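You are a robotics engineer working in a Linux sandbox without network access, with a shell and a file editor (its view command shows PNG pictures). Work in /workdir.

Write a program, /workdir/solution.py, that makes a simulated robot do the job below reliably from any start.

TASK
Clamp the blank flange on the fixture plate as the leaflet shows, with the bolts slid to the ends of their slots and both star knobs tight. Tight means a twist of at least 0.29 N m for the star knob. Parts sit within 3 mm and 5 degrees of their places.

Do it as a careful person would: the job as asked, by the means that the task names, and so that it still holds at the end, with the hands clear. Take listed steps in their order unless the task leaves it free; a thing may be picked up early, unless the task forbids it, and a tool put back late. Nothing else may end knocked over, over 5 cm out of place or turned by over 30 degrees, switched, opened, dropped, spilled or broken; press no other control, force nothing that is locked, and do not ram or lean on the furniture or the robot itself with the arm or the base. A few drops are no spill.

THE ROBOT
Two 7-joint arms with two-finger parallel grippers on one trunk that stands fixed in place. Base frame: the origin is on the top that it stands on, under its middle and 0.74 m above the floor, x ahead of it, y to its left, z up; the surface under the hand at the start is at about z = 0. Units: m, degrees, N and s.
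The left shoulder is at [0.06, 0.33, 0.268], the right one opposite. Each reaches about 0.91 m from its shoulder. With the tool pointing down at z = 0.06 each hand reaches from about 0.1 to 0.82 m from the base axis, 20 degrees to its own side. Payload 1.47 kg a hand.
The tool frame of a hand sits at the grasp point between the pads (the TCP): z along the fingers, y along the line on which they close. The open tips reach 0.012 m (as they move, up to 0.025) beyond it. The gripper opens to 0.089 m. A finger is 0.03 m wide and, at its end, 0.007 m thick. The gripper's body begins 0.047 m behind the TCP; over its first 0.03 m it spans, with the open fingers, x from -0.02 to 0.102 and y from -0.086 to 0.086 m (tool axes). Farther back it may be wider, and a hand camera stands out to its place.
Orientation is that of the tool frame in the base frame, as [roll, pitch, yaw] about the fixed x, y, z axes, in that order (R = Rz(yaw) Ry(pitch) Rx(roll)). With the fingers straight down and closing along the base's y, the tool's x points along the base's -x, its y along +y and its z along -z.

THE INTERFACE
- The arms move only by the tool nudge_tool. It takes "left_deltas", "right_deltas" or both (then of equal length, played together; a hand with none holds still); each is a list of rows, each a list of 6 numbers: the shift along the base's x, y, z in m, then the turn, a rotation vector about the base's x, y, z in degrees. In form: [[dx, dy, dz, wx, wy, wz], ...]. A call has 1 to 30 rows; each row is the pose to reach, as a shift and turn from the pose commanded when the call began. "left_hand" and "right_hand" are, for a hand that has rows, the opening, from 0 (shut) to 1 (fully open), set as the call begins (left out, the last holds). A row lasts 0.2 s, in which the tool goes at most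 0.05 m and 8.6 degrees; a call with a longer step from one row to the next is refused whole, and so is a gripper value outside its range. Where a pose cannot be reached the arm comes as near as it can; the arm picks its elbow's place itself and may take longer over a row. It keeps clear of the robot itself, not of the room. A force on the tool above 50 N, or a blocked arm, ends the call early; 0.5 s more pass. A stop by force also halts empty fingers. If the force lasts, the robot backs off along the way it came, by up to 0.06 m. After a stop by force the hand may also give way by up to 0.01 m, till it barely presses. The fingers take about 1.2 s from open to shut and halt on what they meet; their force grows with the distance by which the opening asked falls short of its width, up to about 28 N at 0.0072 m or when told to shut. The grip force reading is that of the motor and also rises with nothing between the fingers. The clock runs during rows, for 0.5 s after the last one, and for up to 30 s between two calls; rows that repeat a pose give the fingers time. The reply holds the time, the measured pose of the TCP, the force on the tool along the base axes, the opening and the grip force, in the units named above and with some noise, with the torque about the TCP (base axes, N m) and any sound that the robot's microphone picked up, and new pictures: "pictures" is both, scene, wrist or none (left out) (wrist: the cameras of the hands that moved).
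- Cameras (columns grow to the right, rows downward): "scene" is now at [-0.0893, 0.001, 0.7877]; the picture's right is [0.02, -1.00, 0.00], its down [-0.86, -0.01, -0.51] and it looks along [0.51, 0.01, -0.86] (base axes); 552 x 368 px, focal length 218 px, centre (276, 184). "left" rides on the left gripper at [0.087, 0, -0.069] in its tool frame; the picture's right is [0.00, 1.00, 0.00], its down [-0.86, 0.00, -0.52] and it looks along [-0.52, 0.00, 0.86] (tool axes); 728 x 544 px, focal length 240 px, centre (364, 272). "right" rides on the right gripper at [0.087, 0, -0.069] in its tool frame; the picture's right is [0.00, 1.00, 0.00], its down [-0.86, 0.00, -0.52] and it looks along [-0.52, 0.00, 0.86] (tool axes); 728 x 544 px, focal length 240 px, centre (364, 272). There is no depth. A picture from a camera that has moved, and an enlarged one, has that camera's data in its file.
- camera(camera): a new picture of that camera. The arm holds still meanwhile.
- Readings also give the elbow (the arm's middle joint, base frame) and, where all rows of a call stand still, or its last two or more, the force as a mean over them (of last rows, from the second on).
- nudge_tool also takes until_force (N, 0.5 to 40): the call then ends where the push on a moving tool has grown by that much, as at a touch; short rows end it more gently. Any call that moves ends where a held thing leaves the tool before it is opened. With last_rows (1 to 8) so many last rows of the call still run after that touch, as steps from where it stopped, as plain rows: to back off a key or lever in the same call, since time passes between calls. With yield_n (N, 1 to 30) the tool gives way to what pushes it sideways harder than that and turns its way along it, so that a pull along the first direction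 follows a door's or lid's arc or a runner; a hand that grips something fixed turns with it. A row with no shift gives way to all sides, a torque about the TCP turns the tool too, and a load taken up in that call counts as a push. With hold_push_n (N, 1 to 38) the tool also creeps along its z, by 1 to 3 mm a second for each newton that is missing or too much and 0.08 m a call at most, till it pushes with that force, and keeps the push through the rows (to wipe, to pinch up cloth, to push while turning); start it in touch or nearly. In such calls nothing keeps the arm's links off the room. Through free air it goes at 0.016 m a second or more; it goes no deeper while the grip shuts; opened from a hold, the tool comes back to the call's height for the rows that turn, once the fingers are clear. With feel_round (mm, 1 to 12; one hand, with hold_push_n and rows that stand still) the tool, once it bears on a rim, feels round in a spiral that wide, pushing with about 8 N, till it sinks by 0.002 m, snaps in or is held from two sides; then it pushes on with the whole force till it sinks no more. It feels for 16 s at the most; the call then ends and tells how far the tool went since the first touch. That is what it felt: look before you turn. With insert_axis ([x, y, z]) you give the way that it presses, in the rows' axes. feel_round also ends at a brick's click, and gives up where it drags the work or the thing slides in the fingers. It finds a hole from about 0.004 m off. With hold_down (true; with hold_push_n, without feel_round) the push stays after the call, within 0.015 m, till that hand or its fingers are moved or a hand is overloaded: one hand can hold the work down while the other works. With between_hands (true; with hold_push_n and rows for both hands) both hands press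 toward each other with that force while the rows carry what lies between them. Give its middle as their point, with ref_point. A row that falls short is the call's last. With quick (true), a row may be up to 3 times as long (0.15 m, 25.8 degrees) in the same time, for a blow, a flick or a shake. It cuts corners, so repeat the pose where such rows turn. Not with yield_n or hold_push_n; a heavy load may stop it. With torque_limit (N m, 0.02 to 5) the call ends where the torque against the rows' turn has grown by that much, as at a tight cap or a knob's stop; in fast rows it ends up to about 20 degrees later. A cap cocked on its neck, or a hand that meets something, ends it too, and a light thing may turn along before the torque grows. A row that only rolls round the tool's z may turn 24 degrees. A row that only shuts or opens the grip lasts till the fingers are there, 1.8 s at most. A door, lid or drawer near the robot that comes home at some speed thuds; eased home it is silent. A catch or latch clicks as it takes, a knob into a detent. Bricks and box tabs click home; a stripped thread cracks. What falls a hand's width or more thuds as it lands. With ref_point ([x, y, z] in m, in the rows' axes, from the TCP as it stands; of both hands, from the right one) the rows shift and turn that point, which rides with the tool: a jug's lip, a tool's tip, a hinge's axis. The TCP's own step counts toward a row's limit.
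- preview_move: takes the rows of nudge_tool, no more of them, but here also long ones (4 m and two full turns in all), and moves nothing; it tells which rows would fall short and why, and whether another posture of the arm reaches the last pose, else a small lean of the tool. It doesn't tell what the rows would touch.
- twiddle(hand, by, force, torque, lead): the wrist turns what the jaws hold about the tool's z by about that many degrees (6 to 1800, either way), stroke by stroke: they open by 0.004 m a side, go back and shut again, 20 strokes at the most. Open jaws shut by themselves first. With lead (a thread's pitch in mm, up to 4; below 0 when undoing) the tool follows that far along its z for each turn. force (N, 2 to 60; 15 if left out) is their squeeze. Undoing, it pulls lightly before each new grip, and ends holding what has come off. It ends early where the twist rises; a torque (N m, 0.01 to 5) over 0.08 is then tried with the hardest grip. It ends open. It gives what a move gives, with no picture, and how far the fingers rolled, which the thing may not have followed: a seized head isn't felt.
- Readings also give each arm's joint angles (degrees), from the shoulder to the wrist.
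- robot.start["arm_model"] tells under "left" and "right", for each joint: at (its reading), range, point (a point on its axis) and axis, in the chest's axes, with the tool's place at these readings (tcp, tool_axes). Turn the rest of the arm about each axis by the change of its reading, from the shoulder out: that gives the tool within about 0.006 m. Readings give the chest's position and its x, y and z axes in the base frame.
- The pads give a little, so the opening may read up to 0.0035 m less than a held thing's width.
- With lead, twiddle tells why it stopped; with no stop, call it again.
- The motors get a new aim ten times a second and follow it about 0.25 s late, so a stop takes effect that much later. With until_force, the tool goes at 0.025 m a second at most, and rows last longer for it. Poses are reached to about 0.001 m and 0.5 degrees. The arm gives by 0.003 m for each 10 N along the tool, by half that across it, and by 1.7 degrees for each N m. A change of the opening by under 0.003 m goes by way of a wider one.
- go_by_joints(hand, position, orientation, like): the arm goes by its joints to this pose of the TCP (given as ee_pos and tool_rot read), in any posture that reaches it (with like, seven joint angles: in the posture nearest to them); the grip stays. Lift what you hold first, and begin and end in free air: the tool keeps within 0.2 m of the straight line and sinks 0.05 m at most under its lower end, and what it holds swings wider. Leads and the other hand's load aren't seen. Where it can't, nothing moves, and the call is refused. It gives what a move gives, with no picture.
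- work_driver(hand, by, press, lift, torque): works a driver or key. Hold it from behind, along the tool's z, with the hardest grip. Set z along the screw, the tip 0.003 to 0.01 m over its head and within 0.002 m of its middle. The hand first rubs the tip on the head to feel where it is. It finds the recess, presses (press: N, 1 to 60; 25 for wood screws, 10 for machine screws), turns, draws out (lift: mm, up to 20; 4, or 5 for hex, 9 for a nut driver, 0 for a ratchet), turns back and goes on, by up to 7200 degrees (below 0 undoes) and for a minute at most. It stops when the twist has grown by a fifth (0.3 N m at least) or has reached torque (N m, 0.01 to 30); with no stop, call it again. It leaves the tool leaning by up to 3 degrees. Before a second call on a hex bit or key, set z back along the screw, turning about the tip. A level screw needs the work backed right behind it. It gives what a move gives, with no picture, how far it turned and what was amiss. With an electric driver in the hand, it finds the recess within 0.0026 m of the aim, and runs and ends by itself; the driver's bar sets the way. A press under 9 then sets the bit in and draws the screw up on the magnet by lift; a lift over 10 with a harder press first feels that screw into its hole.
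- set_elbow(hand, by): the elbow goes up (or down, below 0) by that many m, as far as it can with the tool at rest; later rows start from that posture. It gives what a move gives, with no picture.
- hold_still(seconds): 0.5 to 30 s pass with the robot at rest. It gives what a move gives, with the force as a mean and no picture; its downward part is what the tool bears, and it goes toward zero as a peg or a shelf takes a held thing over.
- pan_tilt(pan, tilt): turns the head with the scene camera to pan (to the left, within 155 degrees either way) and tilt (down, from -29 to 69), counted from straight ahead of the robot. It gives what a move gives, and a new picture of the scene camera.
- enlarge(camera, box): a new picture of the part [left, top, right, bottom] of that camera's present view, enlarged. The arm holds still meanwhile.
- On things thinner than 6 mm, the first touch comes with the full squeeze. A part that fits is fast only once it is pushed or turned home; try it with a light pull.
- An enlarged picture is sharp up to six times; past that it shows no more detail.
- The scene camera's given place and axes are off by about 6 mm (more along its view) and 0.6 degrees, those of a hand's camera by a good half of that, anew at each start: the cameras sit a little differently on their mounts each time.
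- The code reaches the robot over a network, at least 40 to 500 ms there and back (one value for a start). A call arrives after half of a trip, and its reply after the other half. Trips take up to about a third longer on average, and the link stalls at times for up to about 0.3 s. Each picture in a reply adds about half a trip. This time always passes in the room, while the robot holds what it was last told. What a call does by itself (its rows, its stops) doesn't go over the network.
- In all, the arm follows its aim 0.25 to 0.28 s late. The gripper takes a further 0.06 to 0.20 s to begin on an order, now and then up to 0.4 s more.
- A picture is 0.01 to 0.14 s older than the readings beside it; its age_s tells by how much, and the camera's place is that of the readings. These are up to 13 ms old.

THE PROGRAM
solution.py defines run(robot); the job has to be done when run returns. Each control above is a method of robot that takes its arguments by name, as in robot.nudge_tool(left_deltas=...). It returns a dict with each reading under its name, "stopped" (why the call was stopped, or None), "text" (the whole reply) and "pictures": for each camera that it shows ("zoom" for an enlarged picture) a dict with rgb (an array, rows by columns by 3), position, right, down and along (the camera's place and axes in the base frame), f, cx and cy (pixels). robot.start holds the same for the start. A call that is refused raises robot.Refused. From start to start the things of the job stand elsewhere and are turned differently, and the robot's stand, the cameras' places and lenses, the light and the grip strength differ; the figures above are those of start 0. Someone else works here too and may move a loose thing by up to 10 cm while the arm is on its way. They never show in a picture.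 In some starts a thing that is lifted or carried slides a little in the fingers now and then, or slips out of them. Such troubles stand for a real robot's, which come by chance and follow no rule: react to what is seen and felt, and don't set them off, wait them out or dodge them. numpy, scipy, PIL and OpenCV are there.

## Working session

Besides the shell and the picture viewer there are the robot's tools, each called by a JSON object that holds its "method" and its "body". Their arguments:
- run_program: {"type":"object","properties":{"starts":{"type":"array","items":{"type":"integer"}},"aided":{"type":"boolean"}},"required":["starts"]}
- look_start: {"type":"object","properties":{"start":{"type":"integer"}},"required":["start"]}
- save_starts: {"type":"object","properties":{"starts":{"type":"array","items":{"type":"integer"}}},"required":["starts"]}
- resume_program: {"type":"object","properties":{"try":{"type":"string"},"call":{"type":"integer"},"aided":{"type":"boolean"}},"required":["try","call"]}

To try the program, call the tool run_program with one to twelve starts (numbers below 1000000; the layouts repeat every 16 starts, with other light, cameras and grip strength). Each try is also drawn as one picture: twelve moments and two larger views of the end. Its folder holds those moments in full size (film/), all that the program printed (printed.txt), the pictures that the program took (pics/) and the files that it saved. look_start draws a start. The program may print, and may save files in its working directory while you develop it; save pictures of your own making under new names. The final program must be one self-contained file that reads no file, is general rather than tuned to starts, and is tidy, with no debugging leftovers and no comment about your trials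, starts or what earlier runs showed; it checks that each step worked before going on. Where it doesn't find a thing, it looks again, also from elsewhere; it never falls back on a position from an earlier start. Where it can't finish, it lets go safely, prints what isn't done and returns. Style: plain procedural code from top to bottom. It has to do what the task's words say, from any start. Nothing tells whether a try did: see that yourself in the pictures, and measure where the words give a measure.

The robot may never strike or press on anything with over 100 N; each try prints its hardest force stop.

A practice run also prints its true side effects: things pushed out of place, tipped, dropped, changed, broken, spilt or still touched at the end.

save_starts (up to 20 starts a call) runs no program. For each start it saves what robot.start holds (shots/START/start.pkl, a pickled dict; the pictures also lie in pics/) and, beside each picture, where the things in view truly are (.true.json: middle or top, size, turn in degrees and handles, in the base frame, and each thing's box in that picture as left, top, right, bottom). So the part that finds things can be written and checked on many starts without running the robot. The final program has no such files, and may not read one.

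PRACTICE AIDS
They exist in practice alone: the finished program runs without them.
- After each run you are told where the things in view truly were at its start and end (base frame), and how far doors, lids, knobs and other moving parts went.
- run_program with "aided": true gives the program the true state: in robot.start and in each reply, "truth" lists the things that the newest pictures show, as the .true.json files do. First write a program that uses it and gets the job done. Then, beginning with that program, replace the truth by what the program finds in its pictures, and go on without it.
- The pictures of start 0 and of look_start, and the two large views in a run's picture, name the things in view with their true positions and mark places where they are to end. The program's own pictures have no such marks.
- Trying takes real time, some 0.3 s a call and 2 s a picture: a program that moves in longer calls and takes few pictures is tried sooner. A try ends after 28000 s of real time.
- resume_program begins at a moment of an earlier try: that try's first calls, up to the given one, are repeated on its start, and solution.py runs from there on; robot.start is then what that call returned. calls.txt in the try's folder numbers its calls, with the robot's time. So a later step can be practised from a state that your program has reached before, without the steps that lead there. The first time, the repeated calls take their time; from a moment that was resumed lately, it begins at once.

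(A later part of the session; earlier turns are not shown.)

```bash
cd /workdir && ls && cat build.sh devtail.py core.py && cat src/10_geom.py src/20_model.py
```

```text
__pycache__
base.py
build.sh
cal0.npy
cal0pic.npy
cal0tool.npy
core.py
dev.py
devrun.py
devtail.py
exp.py
fit2.py
fit3.py
fitplate.py
kin0.py
lay.py
mech.py
mont.py
old
pics
runs
shots
solution.py
src
start0
stats.py
t.txt
t1.py
t2.py
t3.py
#!/bin/sh
cd /workdir
if [ "$1" = final ]; then cat src/*.py > solution.py; else cat src/*.py devtail.py $1 > solution.py; fi
python3 -m py_compile solution.py && wc -l solution.py


# ---- development logging
import pickle, time, traceback
np.set_printoptions(precision=4, suppress=True, linewidth=200)
_LOG = []


class _Spy:
    def __init__(self, robot):
        self.r, self.start, self.Refused = robot, robot.start, robot.Refused
        _LOG.append(('start', {}, self.slim(robot.start)))

    def slim(self, reply):
        out = dict(reply)
        out['pictures'] = {k: {a: b for a, b in p.items() if a != 'rgb'} for k, p in (reply.get('pictures') or {}).items()}
        return out

    def __getattr__(self, name):
        def go(**kw):
            try:
                reply = getattr(self.r, name)(**kw)
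            except self.Refused as e:
                _LOG.append((name, kw, {'refused': str(e)}))
                print('   REFUSED', name, kw.get('hand'), np.round(kw.get('position', 0), 3), np.round(kw.get('like', 0)), str(e)[:100])
                raise
            _LOG.append((name, kw, self.slim(reply)))
            reply = dict(reply)
            reply.pop('truth', None)
            return reply
        return go


_run = run


def run(robot):
    t = time.process_time()
    try:
        _run(_Spy(robot))
    except Exception:
        print(traceback.format_exc())
    print('cpu', round(time.process_time() - t))
    pickle.dump(_LOG, open('log.pkl', 'wb'))
import glob,json,pickle,time,sys
from PIL import Image
for _f in sorted(glob.glob('/workdir/src/*.py')): exec(compile(open(_f).read(),_f,'exec'))
np.set_printoptions(precision=4,suppress=True,linewidth=170)
def picpose(p):
    T=frame(p['position']);U,_,V=np.linalg.svd(np.c_[p['right'],p['down'],p['along']]);T[:3,:3]=U@V;return T
def rgb_of(v): return np.clip(v['image']**2,0,255).astype(np.uint8)
def overlay(v,items,scale=1,im=None):
    im=cv2.resize(rgb_of(v),None,fx=scale,fy=scale,interpolation=cv2.INTER_CUBIC) if im is None else im
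    for m,pose,*c in items:
        e=unhidden(m,pose,v,facing_edges(m,pose,v))
        for u in (project(v,apply(pose,e[:,:3]))+0.5)*scale-0.5: cv2.circle(im,(int(round(u[0])),int(round(u[1]))),1 if scale*v['f']>600 else 0,c[0] if c else (0,255,0),-1)
    return im
def wire(v,body,pose,im,scale=1,col=(255,255,0)):
    C=body['corners'].reshape(-1,8,3)
    for c in C:
        for a,b in [(i,(i+1)%4) for i in range(4)]+[(4+i,4+(i+1)%4) for i in range(4)]+[(i,i+4) for i in range(4)]:
            P=apply(pose,np.linspace(c[a],c[b],20));P=P[apply(inverse(v['pose']),P)[:,2]>0.01]
            if len(P)>1: cv2.polylines(im,[(project(v,P)*scale).clip(-5000,5000).astype(np.int32)],False,col,1)
    return im
def sheet(ims,cols,name='/workdir/pics/m.png',w=None):
    if w: ims=[cv2.resize(i,(w,int(w*ims[0].shape[0]/ims[0].shape[1])),interpolation=cv2.INTER_AREA) for i in ims]
    ims=list(ims)+[np.zeros_like(ims[0])]*(-len(ims)%cols)
    Image.fromarray(np.concatenate([np.concatenate(ims[i:i+cols],1) for i in range(0,len(ims),cols)])).save(name)
"""Clamps the blank flange on the drilling fixture, in the order of the leaflet."""
import functools
import itertools

import cv2
import numpy as np
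from scipy import ndimage
from scipy.spatial import ConvexHull
from scipy.spatial.transform import Rotation

MM = 0.001
UP = np.array([0.0, 0.0, 1.0])
STEEL, DARK, RED, GOLD, BLUE = range(5)


# ---------------------------------------------------------------- poses (4 x 4 matrices)

def frame(position=(0, 0, 0), turn=(0, 0, 0)):
    """The pose at a position, turned by a rotation vector in degrees."""
    pose = np.eye(4)
    pose[:3, :3] = cv2.Rodrigues(np.radians(np.array(turn, float)))[0]
    pose[:3, 3] = position
    return pose


def apply(pose, points):
    return np.asarray(points, float) @ pose[:3, :3].T + pose[:3, 3]


def inverse(pose):
    return np.linalg.inv(pose)


def turn_of(pose):
    return Rotation.from_matrix(pose[:3, :3]).as_rotvec(degrees=True)


def yaw_of(pose):
    return np.degrees(np.arctan2(pose[1, 0], pose[0, 0]))


def lean_of(pose):
    """Degrees between a pose's z and the upright."""
    return np.degrees(np.arccos(np.clip(pose[2, 2], -1, 1)))


def wrap(angle, period=360.0):
    return (angle + period / 2) % period - period / 2


def unit(vectors):
    vectors = np.asarray(vectors, float)
    return vectors / (np.linalg.norm(vectors, axis=-1, keepdims=True) + 1e-12)


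def shifted(pose, shift):
    return frame(shift) @ pose


def pointing_down(position, yaw):
    """The tool pose with the fingers straight down and the camera on the side of yaw."""
    return frame(position, (0, 0, yaw)) @ frame(turn=(180, 0, 0))



# ---------------------------------------------------------------- shapes (given in mm, kept in m)

def circle(radius, x=0.0, y=0.0, corners=32):
    angles = (np.arange(corners) + 0.5) * 2 * np.pi / corners
    return np.c_[x + radius * np.cos(angles), y + radius * np.sin(angles)]


def star(outer, inner):
    angles = np.arange(60) * 2 * np.pi / 60
    radii = inner + (outer - inner) * (1 + np.cos(6 * angles)) / 2
    return np.c_[radii * np.cos(angles), radii * np.sin(angles)]


def oblong(xs, ys):
    (x0, x1), (y0, y1) = sorted(xs), sorted(ys)
    return np.array([[x0, y0], [x1, y0], [x1, y1], [x0, y1]])


def solid(outline, z0, z1, colour=STEEL, top=None):
    """An anticlockwise outline drawn up from z0 to z1, where it may have become another."""
    lower, upper = np.c_[outline, [z0] * len(outline)], np.c_[outline if top is None else top, [z1] * len(outline)]
    return dict(lower=lower * MM, upper=upper * MM, colour=colour)


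def block(xs, ys, zs, colour=STEEL):
    return solid(oblong(xs, ys), *sorted(zs), colour)


def turned(profile, colour=STEEL, x=0.0, y=0.0):
    """A round body from its (radius, height) profile."""
    return [solid(circle(r0, x, y), z0, z1, colour, circle(r1, x, y))
            for (r0, z0), (r1, z1) in zip(profile, profile[1:]) if z1 > z0]


def hull(solids):
    """The bounding planes and the corners of some solids, for sight lines and clearances."""
    corners = [np.r_[body['lower'], body['upper']] for body in solids]
    planes = [np.unique(ConvexHull(points).equations.round(6), axis=0) for points in corners]
    return dict(planes=np.concatenate(planes), first=np.cumsum([0] + [len(p) for p in planes[:-1]]),
                corners=np.concatenate(corners))


def gaps(body, points):
    """How far each point lies outside a hull; negative inside."""
    heights = body['planes'][:, :3] @ points.T + body['planes'][:, 3:]
    return np.maximum.reduceat(heights, body['first']).min(0)


def crossed(body, points, eye):
    """For each solid of a hull and each point, whether the solid lies between the point and the eye."""
    heights = body['planes'][:, :3] @ points.T + body['planes'][:, 3:] + 0.1 * MM
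    slopes = body['planes'][:, :3] @ (eye - points).T + 1e-12
    enter = np.maximum.reduceat(np.where(slopes < 0, -heights / slopes, 0), body['first'])
    leave = np.minimum.reduceat(np.where(slopes > 0, -heights / slopes, 1), body['first'])
    return enter < leave


def spread(a, b, step):
    """Points at even distances of about step along the line from a to b."""
    count = max(1, round(np.linalg.norm(b - a) / step))
    return a + (b - a) * ((np.arange(count) + 0.5) / count)[:, None]


def shape(solids, holes=(), step=2.0):
    """A model: its hull, points along its edges and points on its faces.

    A hole is (radius, x, y, height of its mouth, 1 if that looks up, else -1)."""
    step *= MM
    edges, skin = [], []

    def add_edge(a, b, normal_a, normal_b, crease, owner):
        points = spread(a, b, step)
        edges.extend(np.r_[point, (b - a) / len(points), normal_a, normal_b, crease, owner] for point in points)

    for owner, body in enumerate(solids):
        lower, upper = body['lower'], body['upper']
        normals = unit(np.cross(np.roll(lower, -1, 0) - lower, upper - lower))
        walked = 0.0
        for i, normal in enumerate(normals):
            j = (i + 1) % len(lower)
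            add_edge(lower[i], lower[j], normal, -UP, True, owner)
            add_edge(upper[i], upper[j], normal, UP, True, owner)
            add_edge(lower[j], upper[j], normal, normals[j], normal @ normals[j] < 0.5, owner)
            length = np.linalg.norm(lower[j] - lower[i])
            for share in np.arange(-walked % (2 * step), length, 2 * step) / length:
                ends = [ring[i] + (ring[j] - ring[i]) * share for ring in (lower, upper)]
                skin.extend(np.r_[point, normal, body['colour'], owner] for point in spread(*ends, 2 * step))
            walked += length
        for ring, normal in ((lower, -UP), (upper, UP)):
            lines = [spread(ring[:, k].min(keepdims=True), ring[:, k].max(keepdims=True), 2 * step)[:, 0] for k in range(3)]
            for x, y, z in itertools.product(*lines):
                within = cv2.pointPolygonTest(ring[:, :2].astype(np.float32), (x, y), False) > 0
                if within and all(np.hypot(x / MM - hole[1], y / MM - hole[2]) > hole[0] for hole in holes):
                    skin.append(np.r_[x, y, z, normal, body['colour'], owner])
    for radius, x, y, z, side in holes:
        ring = np.c_[circle(radius, x, y, 24), np.full(24, z)] * MM
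        for a, b in zip(ring, np.roll(ring, -1, 0)):
            add_edge(a, b, side * UP, side * UP, True, -1)
    model, edges, skin = hull(solids), np.array(edges), np.array(skin)
    middle = (model['corners'].min(0) + model['corners'].max(0)) / 2
    return dict(model, edges=edges, skin=skin, middle=middle, radius=np.linalg.norm(model['corners'] - middle, axis=1).max())


def through(radius, x, height):
    """Both mouths of a hole that runs through a part."""
    return [(radius, x, 0, height, 1), (radius, x, 0, 0, -1)]


def plate_shape():
    solids = [block((-85, 74), (-74.3, 74.3), (0, 34))]
    holes = [(10.6, 0, 0, 34, 1)]
    for side in (1, -1):
        solids += [block((-85, 74), (99.7 * side, 155 * side), (0, 34)),
                   block((-85, 12), (74.3 * side, 99.7 * side), (0, 12)),
                   block((12, 74), (74.3 * side, 99.7 * side), (0, 34)),
                   block((-50, 12), (74.3 * side, 80.5 * side), (22, 34)),
                   block((-50, 12), (93.5 * side, 99.7 * side), (22, 34)),
                   block((-12, 12), (155 * side, 179 * side), (0, 6))]
        solids += turned([(7.8, 34), (7.8, 43.4)], x=55 * side) + turned([(7.8, 34), (7.8, 43.4)], y=55 * side)
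        holes.append((6.1, 0, 128 * side, 34, 1))
    return shape(solids, holes, 4)


MODELS = {
    'plate': plate_shape(),
    'leaflet': shape([solid(oblong((-96, 96), (-210, 210)), 0, 265, top=oblong((38, 40), (-210, 210)))], step=8),
    'mast': shape(turned([(46, 0), (46, 50), (30, 50), (30, 600)]), step=6),
    'column': shape(turned([(65, 0), (65, 340)]), step=6),
    'holder': shape([block((-28, 28), (-80, 80), (0, 22), BLUE)], step=3),
    'bolt': shape([block((-11.8, 11.8), (-11.8, 11.8), (0, 7.7), DARK)] + turned([(5.8, 7.7), (5.8, 58)], DARK)
                  + turned([(5.85, 58), (5.85, 76.5), (5, 78)])),
    'post': shape(turned([(5.8, 0), (5.8, 12), (11.7, 12), (11.7, 32), (4, 32), (4, 38.5), (2.2, 40)])),
    'plug': shape(turned([(9.6, 0), (9.6, 14), (14.8, 14), (14.8, 43.8), (12.9, 46)], GOLD)),
    'flange': shape(turned([(65, 0), (65, 10), (24, 10), (24, 32)]), through(15.2, 0, 32), 3),
    'strap': shape([solid([[-44.5, -14], [28.5, -14], [44.5, -8], [44.5, 8], [28.5, 14], [-44.5, 14]], 0, 14, DARK)],
                   through(7.7, 8.5, 14) + through(4.7, -32.3, 14)),
    'washer': shape(turned([(13.7, 0), (13.7, 8)]), through(7.4, 0, 8)),
    'knob': shape(turned([(11.8, 0), (11.8, 17)]) + [solid(star(24.9, 18.8), 17, 29.5, RED)]),
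}


def tip_reach(opening):
    """How far the finger tips stand beyond the TCP."""
    return np.interp(opening, [0, 0.027, 0.044, 0.0525, 0.071, 0.089], [0.025, 0.0252, 0.024, 0.0226, 0.0187, 0.012])


@functools.cache
def gripper_shape(opening_mm, with_camera=True):
    """The gripper in the tool frame."""
    half, tip = opening_mm / 2, tip_reach(opening_mm * MM) / MM
    solids = [block((-25, 25), (-50, 50), (-47, -80)), block((-38, 38), (-50, 50), (-80, -150)),
              block((-45, 45), (-45, 45), (-150, -230)), block((-58, -30), (-18, 18), (-80, -118))]
    for side in (1, -1):
        solids += [block((-15, 15), (side * half, side * (half + 7)), (tip, tip - 50)),
                   block((-12, 12), (side * half, side * (half + 12.5)), (tip - 12, tip - 50)),
                   block((-13, 13), (side * (half + 2), side * (half + 21)), (tip - 40, tip - 62)),
                   block((-13, 13), (side * half / 2, side * (half + 44)), (tip - 60, tip - 105))]
    if with_camera:
        solids += [block((78, 118), (-22, 22), (-60, -97)), block((30, 78), (-15, 15), (-78, -97))]
    return hull(solids)
```

```bash
cd /workdir && cat src/30_vision.py src/40_kin.py
```

```text
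# ---------------------------------------------------------------- pictures

MOUNT = frame((0.087, 0, -0.069), (0, -31.16, 0)) @ frame(turn=(0, 0, 90))


def view_of(picture, pose, screens=()):
    """A picture made ready for measuring; screens are the (hull, pose) that may hide things in it."""
    image = cv2.GaussianBlur(np.sqrt(picture['rgb'].astype(np.float32)), (0, 0), 0.7)
    return dict(image=image, pose=pose, f=picture['f'], centre=np.array([picture['cx'], picture['cy']]) - 0.5,
                screens=list(screens), fields={})


def project(view, points):
    local = (points - view['pose'][:3, 3]) @ view['pose'][:3, :3]
    return local[..., :2] / np.maximum(local[..., 2:], MM) * view['f'] + view['centre']


def in_picture(view, pixels, border=3):
    return ((pixels > border) & (pixels < np.array(view['image'].shape[1::-1]) - 1 - border)).all(-1)


def pixels_per_metre(view, point):
    return view['f'] / max(0.03, (point - view['pose'][:3, 3]) @ view['pose'][:3, 2])


def sample(image, pixels):
    pixels = pixels.astype(np.float32)
    return cv2.remap(image, pixels[..., 0], pixels[..., 1], cv2.INTER_LINEAR, borderMode=cv2.BORDER_REPLICATE)


def unhidden(model, pose, view, rows):
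    """Those rows of a model's edges or skin that neither the model itself nor a screen hides."""
    eye, points = view['pose'][:3, 3], apply(pose, rows[:, :3])
    hidden = crossed(model, rows[:, :3], apply(inverse(pose), eye))
    hidden = (hidden & (np.arange(len(hidden))[:, None] != rows[:, -1])).any(0)
    for body, place in view['screens']:
        back = inverse(place)
        hidden |= crossed(body, apply(back, points), apply(back, eye)).any(0)
    return rows[~hidden & in_picture(view, project(view, points))]


def facing_edges(model, pose, view):
    """The outlines and creases of a model that are turned toward the camera."""
    edges = model['edges']
    rays = apply(inverse(pose), view['pose'][:3, 3]) - edges[:, :3]
    front_a, front_b = (rays * edges[:, 6:9]).sum(1) > 0, (rays * edges[:, 9:12]).sum(1) > 0
    return edges[(front_a != front_b) | (front_a & (edges[:, 12] > 0))]


def drawn_edges(edges, pose, view):
    """The pixel, the direction and the length in pixels of each piece of edge."""
    pixels = project(view, apply(pose, edges[:, :3]))
    runs = project(view, apply(pose, edges[:, :3] + edges[:, 3:6])) - pixels
    return pixels, unit(runs), np.linalg.norm(runs, axis=1)


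def edge_field(view, blur):
    """Where the picture has edges and how they run, spread over about blur pixels."""
    level = max(0, round(2 * np.log2(blur)))
    if level not in view['fields']:
        blur = 2 ** (level / 2)
        image = cv2.GaussianBlur(view['image'], (0, 0), blur / 3)
        dx, dy = (cv2.Sobel(image, -1, *order, scale=1 / 8) for order in ((1, 0), (0, 1)))
        along, across = (dx * dx - dy * dy).sum(2), 2 * (dx * dy).sum(2)
        power = np.hypot(along, across) + 1e-9
        width = np.hypot(1.2, blur / 3)
        ridge = (power / cv2.dilate(power, np.ones((2 * round(width) + 1,) * 2))) ** 2
        weight = ridge / (power + (0.25 / width) ** 2) * np.hypot(1, 2 * blur / width)
        view['fields'][level] = cv2.GaussianBlur(np.dstack([along * weight, across * weight]), (0, 0), blur)
    return view['fields'][level]


def edge_scores(model, pose, view, shifts, tolerance):
    """The share of a model's edges that the picture shows, for each shift of the model."""
    edges = unhidden(model, pose, view, facing_edges(model, pose, view))
    if len(edges) < 10:
        return np.zeros(len(shifts))
    edges = edges[::1 + len(edges) // 250]
    _, runs, lengths = drawn_edges(edges, pose, view)
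    field = edge_field(view, tolerance * pixels_per_metre(view, apply(pose, model['middle'])))
    found = sample(field, project(view, apply(pose, edges[:, :3]) + shifts[:, None]))
    agreement = found[..., 0] * (runs[:, 1] ** 2 - runs[:, 0] ** 2) - found[..., 1] * 2 * runs[:, 0] * runs[:, 1]
    return np.minimum(agreement, 1) @ lengths / lengths.sum()


def level_shifts(reach_x, reach_y, step):
    xs, ys = (np.arange(-round(reach / step), round(reach / step) + 1) * step for reach in (reach_x, reach_y))
    return np.array([(x, y, 0) for x in xs for y in ys])


def best_match(model, poses, views, shifts, tolerance):
    """Of some poses, each under all shifts, the one whose edges the pictures show best; and its score."""
    scores = np.array([np.mean([edge_scores(model, pose, view, shifts, tolerance) for view in views], 0) for pose in poses])
    i, j = np.unravel_index(scores.argmax(), scores.shape)
    return shifted(poses[i], shifts[j]), scores[i, j]


def nearest_edges(model, pose, view, reach):
    """A model's visible edge points, with the picture's edge next to each: points, pixels, normals, weights."""
    edges = unhidden(model, pose, view, facing_edges(model, pose, view))
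    if not len(edges):
        return np.zeros((0, 3)), np.zeros((0, 2)), np.zeros((0, 2)), np.zeros(0)
    pixels, runs, lengths = drawn_edges(edges, pose, view)
    normals = np.c_[-runs[:, 1], runs[:, 0]]
    reach = max(1.5, reach * pixels_per_metre(view, apply(pose, model['middle'])))
    offsets = np.arange(-round(2 * reach) - 2, round(2 * reach) + 3) / 2
    lines = pixels[:, None] + normals[:, None] * offsets[:, None]
    profiles = np.mean([sample(view['image'], lines + runs[:, None] * aside) for aside in (-1.5, 0, 1.5)], 0)
    slopes = np.linalg.norm(profiles[:, 2:] - profiles[:, :-2], axis=2)
    before, middle, after, offsets = slopes[:, :-2], slopes[:, 1:-1], slopes[:, 2:], offsets[2:-2]
    peaks = (middle >= after) & (middle > before) & (middle > 0.15)
    best = np.arange(len(edges)), (peaks * np.sqrt(middle) * np.exp(-(offsets / reach) ** 2)).argmax(1)
    fine = (before[best] - after[best]) / (4 * (before[best] - 2 * middle[best] + after[best]) - 1e-9)
    found = pixels + normals * (offsets[best[1]] + fine.clip(-0.5, 0.5))[:, None]
    return edges[:, :3], found, normals, peaks[best] * lengths / lengths.mean()


def solve(misses, weights, scales, values, spreads):
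    """Robust least squares: the values with the smallest misses, each expected within its spread of zero."""
    first = misses(values)
    slopes = np.transpose([(misses(values + step) - first) / step.sum() for step in np.diag(spreads) * 0.001])
    change = np.zeros(len(values))
    for _ in range(8):
        trust = weights / (scales ** 2 + (first + slopes @ change) ** 2) / 20
        change = -np.linalg.solve(slopes.T @ (slopes * trust[:, None]) + np.diag(spreads ** -2.0),
                                  slopes.T @ (trust * first) + values / spreads ** 2)
    return values + change


def fit(model, pose, views, spreads, axes=np.eye(3), reaches=(3, 2, 1.2, 0.8)):
    """Moves a model until its edges lie on those of the pictures.

    The spreads tell how far it may shift along the axes (mm) and turn about them (degrees)."""
    pivot = frame(apply(pose, model['middle']))
    pivot[:3, :3] = axes

    def moved(values):
        return pivot @ frame(values[:3] * MM, values[3:]) @ inverse(pivot) @ pose

    def misses(values):
        return np.concatenate([((project(view, apply(moved(values), points)) - pixels) * normals).sum(1)
                               for view, (points, pixels, normals, _) in zip(views, found)])

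    values = np.zeros(6)
    for reach in reaches:
        found = [nearest_edges(model, moved(values), view, reach * MM) for view in views]
        scales = np.concatenate([np.full(len(edges[0]), max(0.4, reach * MM / 4 * pixels_per_metre(view, pivot[:3, 3])))
                                 for view, edges in zip(views, found)])
        values = solve(misses, np.concatenate([edges[3] for edges in found]), scales, values, np.maximum(spreads, 1e-3))
    return moved(values)

# ---------------------------------------------------------------- the arms

def about(axis, degrees):
    """Rotation matrices about the y (1) or z (2) axis, for any array of angles."""
    i, j = (axis + 1) % 3, (axis + 2) % 3
    angle = np.radians(degrees)
    matrix = np.zeros(np.shape(angle) + (3, 3))
    matrix[..., axis, axis] = 1
    matrix[..., i, i] = matrix[..., j, j] = np.cos(angle)
    matrix[..., j, i], matrix[..., i, j] = np.sin(angle), -np.sin(angle)
    return matrix


def arm_model(start, hand):
    """An arm's links as they lie with all joints at zero, where the axes are z and y in turn."""
    given = start['arm_model'][hand]
    pose, points, signs = frame(start['chest position']), [], []
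    for point, axis, angle in zip(np.array(given['point']), unit(given['axis']), given['at']):
        points.append(apply(pose, point))
        signs.append(np.sign((pose[:3, :3] @ axis).sum()))
        pose = pose @ frame(point) @ frame(turn=-angle * axis) @ frame(-point)
    return dict(shoulder=points[0], upper=points[3] - points[0], fore=points[4] - points[3],
                hand=apply(pose, given['tcp']) - points[4], signs=np.array(signs), limits=np.array(given['range']))


def arm_chain(arm, joints):
    """Shoulder, elbow, wrist and the tool's pose at joint angles (one set or an array of them)."""
    angles = np.asarray(joints) * arm['signs']
    links = list(itertools.accumulate((about(2 - i % 2, angles[..., i]) for i in range(7)), np.matmul))
    elbow = arm['shoulder'] + links[2] @ arm['upper']
    wrist = elbow + links[3] @ arm['fore']
    tool = np.tile(np.eye(4), angles.shape[:-1] + (1, 1))
    tool[..., :3, :3], tool[..., :3, 3] = links[6] @ about(2, 180), wrist + links[5] @ arm['hand']
    return elbow, wrist, tool


def posture(arm, pose):
    """The joint angles for a tool pose with the elbow upright over the arm's line; None if out of reach."""
    last = np.arange(-166.0, 167, 2)
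    hand = pose[:3, :3] @ about(2, -last - 180)
    wrist = pose[:3, 3] - hand @ arm['hand'] - arm['shoulder']
    upper, fore = np.linalg.norm(arm['upper']), np.linalg.norm(arm['fore'])
    cosine = ((wrist ** 2).sum(1) - upper ** 2 - fore ** 2) / (2 * upper * fore)
    bend = np.degrees(np.arccos(cosine.clip(-1, 1)) + np.arctan2(*arm['upper'][::2]) - np.arctan2(*arm['fore'][::2]))
    bent = arm['upper'] + about(1, bend) @ arm['fore']
    heading = np.degrees(np.arctan2(wrist[:, 1], wrist[:, 0]))
    pitch = np.degrees(np.arctan2(np.hypot(*wrist.T[:2]), wrist[:, 2]) - np.arctan2(bent[:, 0], bent[:, 2]))
    end = (about(2, heading) @ about(1, pitch + bend)).transpose(0, 2, 1) @ hand
    twist, nod = np.degrees([np.arctan2(-end[:, 0, 1], end[:, 1, 1]), np.arctan2(-end[:, 2, 0], end[:, 2, 2])])
    rows, miss = np.c_[heading, pitch, 0 * last, bend, twist, nod, last] * arm['signs'], end[:, 2, 1]
    usable = ((rows > arm['limits'][:, 0] + 3) & (rows < arm['limits'][:, 1] - 3)).all(1)
    usable &= (cosine < 0.95) & (abs(rows[:, 4]) < 110) & (rows[:, 5] > 8)
    roots = np.flatnonzero((miss[:-1] * miss[1:] <= 0) & usable[:-1] & usable[1:])
    found = [rows[i] + (rows[i + 1] - rows[i]) * miss[i] / (miss[i] - miss[i + 1]) for i in roots]
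    return min(found, key=lambda angles: abs(angles[4]), default=None)
```

```bash
cd /workdir && cat src/50_motion.py src/60_survey.py src/90_run.py; cat lay.py dev.py mont.py
```

```text
# ---------------------------------------------------------------- moving

HANDS = ('left', 'right')
INWARD = {'left': -1, 'right': 1}
FULLY_OPEN = 0.089
CLEAR_HEIGHT = 0.095


class Trouble(Exception):
    """A step that did not work."""


def call(job, control, **arguments):
    reply = getattr(job['robot'], control)(**arguments)
    job['now'].update(reply)
    return reply


def reading(job, hand, name):
    return np.array(job['now'][f'{hand}_{name}'], float)


def tool_pose(job, hand):
    pose = frame(reading(job, hand, 'ee_pos'))
    pose[:3, :3] = Rotation.from_euler('xyz', reading(job, hand, 'tool_rot'), degrees=True).as_matrix()
    return pose


def opening_of(job, hand):
    return float(reading(job, hand, 'gripper_width'))


def row_to(job, hand, pose):
    here = tool_pose(job, hand)
    return np.r_[pose[:3, 3] - here[:3, 3], turn_of(pose @ inverse(here))]


def nudge(job, hand, row, rows=1, **options):
    """Plays a shift and turn in equal rows; tells whether the call ran to its end."""
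    deltas = [(np.array(row, float) * (k + 1) / rows).tolist() for k in range(rows)]
    return call(job, 'nudge_tool', **{f'{hand}_deltas': deltas}, **options)['stopped'] is None


def glide(job, hand, pose, step=0.02, **options):
    """Moves the tool in a straight line."""
    row = row_to(job, hand, pose)
    rows = max(np.linalg.norm(row[:3]) / step, np.linalg.norm(row[3:]) / 6)
    return nudge(job, hand, row, int(np.clip(np.ceil(rows), 1, 30)), **options)


def set_fingers(job, hand, opening):
    nudge(job, hand, np.zeros(6), **{f'{hand}_hand': min(1.0, opening / FULLY_OPEN)})


def swing(job, hand, pose, angles):
    """Moves the arm by its joints; tells whether it got there."""
    orientation = Rotation.from_matrix(pose[:3, :3]).as_euler('xyz', degrees=True)
    try:
        call(job, 'go_by_joints', hand=hand, position=pose[:3, 3].tolist(), orientation=orientation.tolist(), like=angles.tolist())
    except job['robot'].Refused:
        return False
    return np.linalg.norm(row_to(job, hand, pose)[:3]) < 4 * MM


def around(job, hand, radius, heading, height, yaw=0.0, pitch=0.0):
    """A tool pose by its distance and heading (inward from ahead) from the arm's own axis."""
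    axis = frame(job['arms'][hand]['shoulder'] * [1, 1, 0], (0, 0, heading * INWARD[hand]))
    return axis @ pointing_down((radius, 0, height), yaw) @ frame(turn=(0, pitch, 0))


def obstacles(job, without=()):
    """Points on everything that stands in the room, apart from some things."""
    return np.concatenate([apply(thing['pose'], MODELS[thing['name']]['skin'][:, :3])
                           for thing in job['things'] if not any(thing is other for other in without)])


def clearance(body, pose, cloud):
    """How far a hull stays from the points of a cloud, up to 0.03 m."""
    corners = apply(pose, body['corners'])
    near = cloud[((cloud > corners.min(0) - 0.03) & (cloud < corners.max(0) + 0.03)).all(1)]
    return gaps(body, apply(inverse(pose), near)).min(initial=0.03)


def lowest(body, pose):
    return apply(pose, body['corners'])[:, 2].min()


def carried(job, hand):
    """The hulls that ride with a tool, each with its pose in the tool frame."""
    bodies = [(gripper_shape(round(opening_of(job, hand) / MM)), np.eye(4))]
    if job['held'] is not None and job['held']['hand'] == hand:
        bodies.append((MODELS[job['held']['part']['name']], job['held']['grasp']))
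    return bodies


def arm_clearance(job, elbow, wrist, tool):
    """How far the forearm and the wrist stay from the leaflet, the only tall thing."""
    links = np.r_[np.linspace(elbow, wrist, 10), np.linspace(wrist, apply(tool, (0, 0, -0.2)), 4)]
    return min([gaps(MODELS['leaflet'], apply(inverse(thing['pose']), links)).min() - 0.06
                for thing in job['things'] if thing['name'] == 'leaflet'], default=1.0)


def way_is_clear(job, hand, postures):
    """Whether the arm passes everything when its joints go evenly from one posture to the next."""
    angles = np.concatenate([np.linspace(a, b, 3 + int(abs((b - a) * [1, 1, 1, 1, 0.5, 0.5, 0.2]).max() / 1.5))
                             for a, b in zip(postures, postures[1:])])
    elbows, wrists, tools = arm_chain(job['arms'][hand], angles)
    bodies, cloud = carried(job, hand), obstacles(job, [job['held']['part']] if job['held'] else [])

    def room(i):
        return min(arm_clearance(job, elbows[i], wrists[i], tools[i]),
                   *(min(clearance(body, tools[i] @ grasp, cloud), lowest(body, tools[i] @ grasp)) for body, grasp in bodies))

    ends = [(tools[i, :3, 3], room(i)) for i in (0, -1)]
    for i, tool in enumerate(tools):
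        wanted = min(0.018, *(gap - 0.002 + 0.1 * np.linalg.norm(tool[:3, 3] - end) for end, gap in ends))
        aside = min(np.linalg.norm(tool[:2, 3] - end[:2]) for end, _ in ends)
        if room(i) < wanted or aside > 0.05 and min(lowest(body, tool @ grasp) for body, grasp in bodies) < CLEAR_HEIGHT - 0.01:
            return False
    return True


def raised(job, hand, pose, height):
    """The pose drawn back and up till all that rides with the tool is at that height, and kept within reach."""
    rise = height - min(lowest(body, pose @ grasp) for body, grasp in carried(job, hand))
    back = UP - pose[:3, 2]
    pose = shifted(pose, back / back[2] * max(rise, 0))
    out = (pose[:3, 3] - job['arms'][hand]['shoulder']) * [1, 1, 0]
    nearer = [shifted(pose, unit(out) * shift * np.sign(0.4 - np.linalg.norm(out))) for shift in np.arange(0, 0.2, 0.02)]
    return next((option for option in nearer if posture(job['arms'][hand], option) is not None), pose)


def ways(job, hand, pose):
    """Lists of poses that may lead to a pose: straight there, then ever higher, then also near the arm's axis."""
    yield [pose]
    here = tool_pose(job, hand)
    heights = (CLEAR_HEIGHT, 0.125, 0.16, 0.22, 0.3)
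    for height in heights:
        up, over = raised(job, hand, here, height), raised(job, hand, pose, height)
        yield from ([up, pose], [over, pose], [up, over, pose])
    headings = [np.degrees(np.arctan2(*(end[:2, 3] - job['arms'][hand]['shoulder'][:2])[::-1])) * INWARD[hand] for end in (here, pose)]
    for height, radius in itertools.product(heights, (0.36, 0.26)):
        inner = [raised(job, hand, around(job, hand, radius, min(heading, 65), 0), height) for heading in headings]
        yield [raised(job, hand, here, height), *inner, raised(job, hand, pose, height), pose]


def travel(job, hand, pose):
    """Takes the tool through free air to a pose; tells whether it got there."""
    other = HANDS[1 - HANDS.index(hand)]
    if other not in job['parked']:
        park(job, other)
    job['parked'].discard(hand)
    return follow_a_way(job, hand, pose)


def follow_a_way(job, hand, pose):
    for _ in range(3):
        for way in ways(job, hand, pose):
            postures = [posture(job['arms'][hand], point) for point in way]
            if any(angles is None for angles in postures) or not way_is_clear(job, hand, [reading(job, hand, 'joint angles'), *postures]):
                continue
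            before = tool_pose(job, hand)
            for point, angles in zip(way, postures):
                if not np.allclose(point, tool_pose(job, hand), atol=0.0004) and not swing(job, hand, point, angles):
                    break
                check_hold(job)
            else:
                return True
            check_hold(job)
            if not np.allclose(before, tool_pose(job, hand), atol=0.002):
                break
        else:
            return False
    return False


def check_hold(job):
    pass


def park(job, hand):
    """Takes an arm out of the way, to its own side."""
    if not follow_a_way(job, hand, around(job, hand, 0.4, -75, 0.33)):
        raise Trouble(f'the {hand} arm finds no way to its side')
    job['parked'].add(hand)


# ---------------------------------------------------------------- finding the things

def hand_view(job, hand, point=None, half_width=None):
    """A picture of a hand's camera; given a point, an enlarged one that shows half_width to its sides."""
    tool = tool_pose(job, hand)
    pose, lens = tool @ job['mounts'][hand], job['robot'].start['pictures'][hand]
    if point is None:
        picture = call(job, 'camera', camera=hand)['pictures'][hand]
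    else:
        size, local = np.array(lens['rgb'].shape[1::-1]), apply(inverse(pose), point)
        half = size / size[0] * np.clip(half_width * lens['f'] / local[2], size[0] / 12, size[0] / 2)
        middle = np.clip(local[:2] / local[2] * lens['f'] + (lens['cx'], lens['cy']), half, size - half)
        picture = call(job, 'enlarge', camera=hand, box=np.r_[middle - half, middle + half].tolist())['pictures']['zoom']
    fingers = gripper_shape(round(opening_of(job, hand) / MM), with_camera=False)
    return dict(view_of(picture, pose, [(fingers, tool)]), hand=hand, tool=tool)


def scene_view(picture):
    pose = frame(picture['position'])
    pose[:3, :3] = Rotation.from_matrix(np.c_[picture['right'], picture['down'], picture['along']]).as_matrix()
    return view_of(picture, pose)


def clear_the_view(job):
    """Lifts both hands over the leaflet's height, opens them and takes them to the sides."""
    for hand in HANDS:
        here = tool_pose(job, hand)
        glide(job, hand, shifted(here, UP * max(0.0, 0.33 - here[2, 3])), **{f'{hand}_hand': 1.0})
    for hand in sorted(HANDS, key=lambda hand: tool_pose(job, hand)[1, 3] * INWARD[hand]):
        park(job, hand)


def find_standing(name, view, middle, reach, yaws):
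    """Where a large thing stands in a picture of the scene camera, and how well it matches."""
    model = MODELS[name]
    pose, _ = best_match(model, [frame(middle, (0, 0, yaw)) for yaw in yaws], [view], level_shifts(*reach, 0.006), 0.007)
    pose = fit(model, pose, [view], [8, 8, 0, 0, 0, 4], reaches=(10, 7, 5))
    return pose, edge_scores(model, pose, view, np.zeros((1, 3)), 0.004)[0]


def find_plate_and_leaflet(job):
    pan = job['now']['head pan, tilt'][0]
    view = scene_view(call(job, 'pan_tilt', pan=pan, tilt=56)['pictures']['scene'])
    plate, score = max((find_standing('plate', view, (0.35, y, 0), (0.16, 0.1), range(-20, 21, 4)) for y in np.arange(-0.4, 0.41, 0.2)), key=lambda found: found[1])
    print('plate', plate[:3, 3], yaw_of(plate), score)
    leaflet, score = max((find_standing('leaflet', view, apply(plate, (0.3, y, 0)), (0.16, 0.08), range(-32, 33, 4)) for y in (-0.3, -0.15, 0, 0.15, 0.3)), key=lambda found: found[1])
    print('leaflet', leaflet[:3, 3], yaw_of(leaflet), score)
    job['plate'] = dict(name='plate', pose=plate)
    job['things'] += [job['plate'], dict(name='leaflet', pose=leaflet)]


def look_at_plate(job, hand):
    """Pictures of the plate from several sides."""
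    out = job['plate']['pose'][:2, 3] - job['arms'][hand]['shoulder'][:2]
    radius, heading = min(np.linalg.norm(out), 0.62), np.degrees(np.arctan2(out[1], out[0])) * INWARD[hand]
    views = []
    for yaw, pitch, height in ((-140, 0, 0.2), (-50, 0, 0.16), (40, 0, 0.2), (130, 0, 0.16), (0, 25, 0.17)):
        if travel(job, hand, around(job, hand, radius - 0.003 * pitch, heading, height, yaw, pitch)):
            views.append(hand_view(job, hand))
    return views


def look_over_table(job, hand, headings, radius=0.36):
    """Pictures of the table from above, round an arm's axis."""
    return [hand_view(job, hand) for heading in headings
            if travel(job, hand, around(job, hand, radius, heading, 0.3, pitch=20))]


def run(robot):
    arms = {hand: arm_model(robot.start, hand) for hand in HANDS}
    things = [dict(name='mast', pose=frame())] + [dict(name='column', pose=frame(arm['shoulder'] * [1, 1, 0])) for arm in arms.values()]
    job = dict(robot=robot, now=dict(robot.start), arms=arms, things=things, mounts=dict.fromkeys(HANDS, MOUNT), held=None, parked=set())
    clear_the_view(job)
    find_plate_and_leaflet(job)
    for hand in HANDS:
        look_at_plate(job, hand)
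        look_over_table(job, hand, (70, 25, -20, -65))
import json,numpy as np
def layout(k):
    th={}
    for c in ('scene','left','right'):
        for t in json.load(open(f'shots/{k}/pics/000_{c}.true.json'))['things']:
            th[(t['name'],tuple(t['centre']))]=t
    return list(th.values())
if __name__=='__main__':
  out=[]
  for k in range(16):
    for t in layout(k):
        x,y,_=t['centre']
        if t['name'] in('leaflet','pin holder'):continue
        r=np.hypot(x-.06,abs(y)-.33);a=np.degrees(np.arctan2(.33-abs(y),x-.06))
        if r<0.22: out.append((round(r,3),round(a),k,t['name'],x,y))
        if np.hypot(x+0.02,y)<0.17: print('mast',k,t['name'],x,y)
  for o in sorted(out):print(o)
import json,numpy as np,glob
from PIL import Image
np.set_printoptions(precision=4,suppress=True,linewidth=170)
def load(f):
    f=f[:-4] if f.endswith('.png') else f
    d=json.load(open(f+'.json'))
    d={k:np.array(v) if isinstance(v,list) else v for k,v in d.items()}
    d['rgb']=np.array(Image.open(f+'.png').convert('RGB'));return d
def ray(p,u,v): return p['along']+p['right']*(u-p['cx'])/p['f']+p['down']*(v-p['cy'])/p['f']
def back(p,u,v,z):
    d=ray(p,u,v);return p['position']+d*(z-p['position'][2])/d[2]
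import sys
from PIL import Image, ImageDraw
def mont(files,out,cols=3,w=552):
    ims=[Image.open(f).convert('RGB') for f in files]
    h=int(w*ims[0].size[1]/ims[0].size[0])
    m=Image.new('RGB',(cols*w,h*((len(ims)+cols-1)//cols)))
    for k,(i,f) in enumerate(zip(ims,files)):
        i=i.resize((w,h),Image.LANCZOS); ImageDraw.Draw(i).text((3,3),f.split('/')[-1],fill=(255,255,0))
        m.paste(i,((k%cols)*w,(k//cols)*h))
    m.save(out)
if __name__=='__main__':
    mont(sys.argv[4:],sys.argv[1],int(sys.argv[2]),int(sys.argv[3]))
```

```bash
cd /workdir && ./build.sh && cat t3.py mech.py exp.py | head -250
```

```text
743 solution.py
from core import *
s=pickle.load(open('shots/0/start.pkl','rb'))
for h in HANDS:
    a=arm_model(s,h);T=frame(s[h+'_ee_pos']);T[:3,:3]=Rotation.from_euler('xyz',s[h+'_tool_rot'],degrees=True).as_matrix()
    t=time.time();q=posture(a,T);print(q,s[h+'_joint angles'],time.time()-t,(arm_chain(a,q)[2]-T).round(4)[:3,3])
    for k in range(4):
        T=pointing_down((0.3,0.1*k,0.05),40*k)@frame(turn=(0,-25,0));q=posture(a,T);print(q if q is None else (q.round(1),abs(arm_chain(a,q)[2]-T).max()))
print({k:(len(m['edges']),len(m['skin']),len(m['planes'])) for k,m in MODELS.items()})

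def fmt(h): 
    T=tool(h);return f"t={ST['time']:.1f} p={(T[:3,3]*1000).round(1)} F={ST[h+'_contact_force']} M={ST[h+'_moment']} w={ST[h+'_gripper_width']} g={ST[h+'_gripper_force']} stop={ST['stopped']}"
def mv(robot,h,T,step=0.03,grip=None,**kw):
    C=tool(h);d=T[:3,3]-C[:3,3];w=turn_of(T@inverse(C))
    n=int(max(1,np.ceil(np.linalg.norm(d)/step),np.ceil(np.linalg.norm(w)/8)));n=min(n,30)
    a={h+'_deltas':[(np.r_[d,w]*(k+1)/n).tolist() for k in range(n)]}
    if grip is not None:a[h+'_hand']=grip
    r=upd(robot.nudge_tool(**a,**kw));print('  mv',kw,fmt(h),'err',((tool(h)-T)[:3,3]*1000).round(1),turn_of(tool(h)@inverse(T)).round(2));return r
def grip(robot,h,o):
    r=upd(robot.nudge_tool(**{h+'_deltas':[[0]*6],h+'_hand':o}));print('  grip',fmt(h))
def at(T,z):
    T=T.copy();T[2,3]=z;return T
def feel(robot,h,n=8,mm=4):
    r=upd(robot.nudge_tool(**{h+'_deltas':[[0]*6]*3},hold_push_n=n,feel_round=mm));print('  feel',fmt(h),'')
def pick(robot,h,name,xy,yaw,z,w,flip=False):
    print('PICK',name);T=pointing_down((*xy,z),yaw)
    gj(robot,h,at(T,0.18),flip);mv(robot,h,at(T,z+0.08),grip=(w+0.018)/0.089);mv(robot,h,at(T,z+0.08))
    shoot(robot,h,name+'_before',np.r_[xy,0.01],0.07)
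    mv(robot,h,at(T,z+0.01),until_force=8);mv(robot,h,T,until_force=8);grip(robot,h,0)
    mv(robot,h,at(T,0.18));shoot(robot,h,name+'_hand',apply(tool(h),(0,0,0.025)),0.07)
PL=frame((0.3402,0.0701,0))
def insert(robot,h,name,xy,yaw,z,zin,w,flip=False):
    T=PL@pointing_down((*xy,z),yaw)
    gj(robot,h,at(T,0.18),flip);mv(robot,h,at(T,zin+0.006));mv(robot,h,at(T,zin+0.004))
    shoot(robot,h,name+'_over',apply(tool(h),(0,0,0.03)),0.07)
    mv(robot,h,at(T,z-0.004),step=0.002,until_force=5)
    print('  left to go',(tool(h)[2,3]-z)*1000)
    if tool(h)[2,3]-z>0.002: feel(robot,h);print('  left to go',(tool(h)[2,3]-z)*1000)
    return T
def release(robot,h,name,w):
    grip(robot,h,(w+0.014)/0.089);T=tool(h);mv(robot,h,at(T,T[2,3]+0.05));shoot(robot,h,name+'_done',apply(T,(0,0,0.03)),0.08);mv(robot,h,at(T,0.18))
def park(robot,h):
    s=1 if h=='left' else -1
    mv(robot,h,at(tool(h),0.36)) if tool(h)[2,3]>0.25 else mv(robot,h,at(tool(h),0.25));gj(robot,h,pointing_down((0.15,s*0.68,0.3),s*75),False)
def roll(robot,h,deg,dxyz,step,**kw):
    n=int(np.ceil(abs(deg)/step))
    r=upd(robot.nudge_tool(**{h+'_deltas':[(np.r_[dxyz,0,0,deg]*(k+1)/n).tolist() for k in range(n)]},**kw));print('  roll',deg,fmt(h),'yaw',round(yaw_of(tool(h)),1),'J7',ST[h+'_joint angles'][6],'lean',round(180-lean_of(tool(h)),2))
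def run(robot):
    START.append(pickle.load(open('/workdir/shots/0/start.pkl','rb')) if 'arm_model' not in robot.start else robot.start);upd(robot.start)
    h='right'
    def truth():print([(t['centre'],t['yaw'],t['tilt']) for t in robot.camera(camera=h)['truth'] if t['name'] in('star knob','slot bolt','clamp strap') and t['centre'][1]>0.1])
    c=np.array([0.3405,0.1571])
    roll(robot,h,-120,(0,0,-0.0006),15,torque_limit=0.12)
    z=tool(h)[2,3];truth()
    for k in range(12):
        grip(robot,h,0.062/0.089)
        roll(robot,h,240,(0,0,0),24)
        T=pointing_down((*c,z),yaw_of(tool(h)));mv(robot,h,T)
        grip(robot,h,0)
        roll(robot,h,-240,(0,0,-0.00175*240/360),20,torque_limit=0.12)
        z-=0.00175*240/360
        if k%3==2: truth()
        if ST['stopped']:break
    truth()
    for k in range(25):
        roll(robot,h,-4,(0,0,0),4)
        if abs(ST[h+'_moment'][2])>0.55:break
    truth()
    upd(robot.hold_still(seconds=1));print(fmt(h))
    grip(robot,h,0.062/0.089);truth()
```

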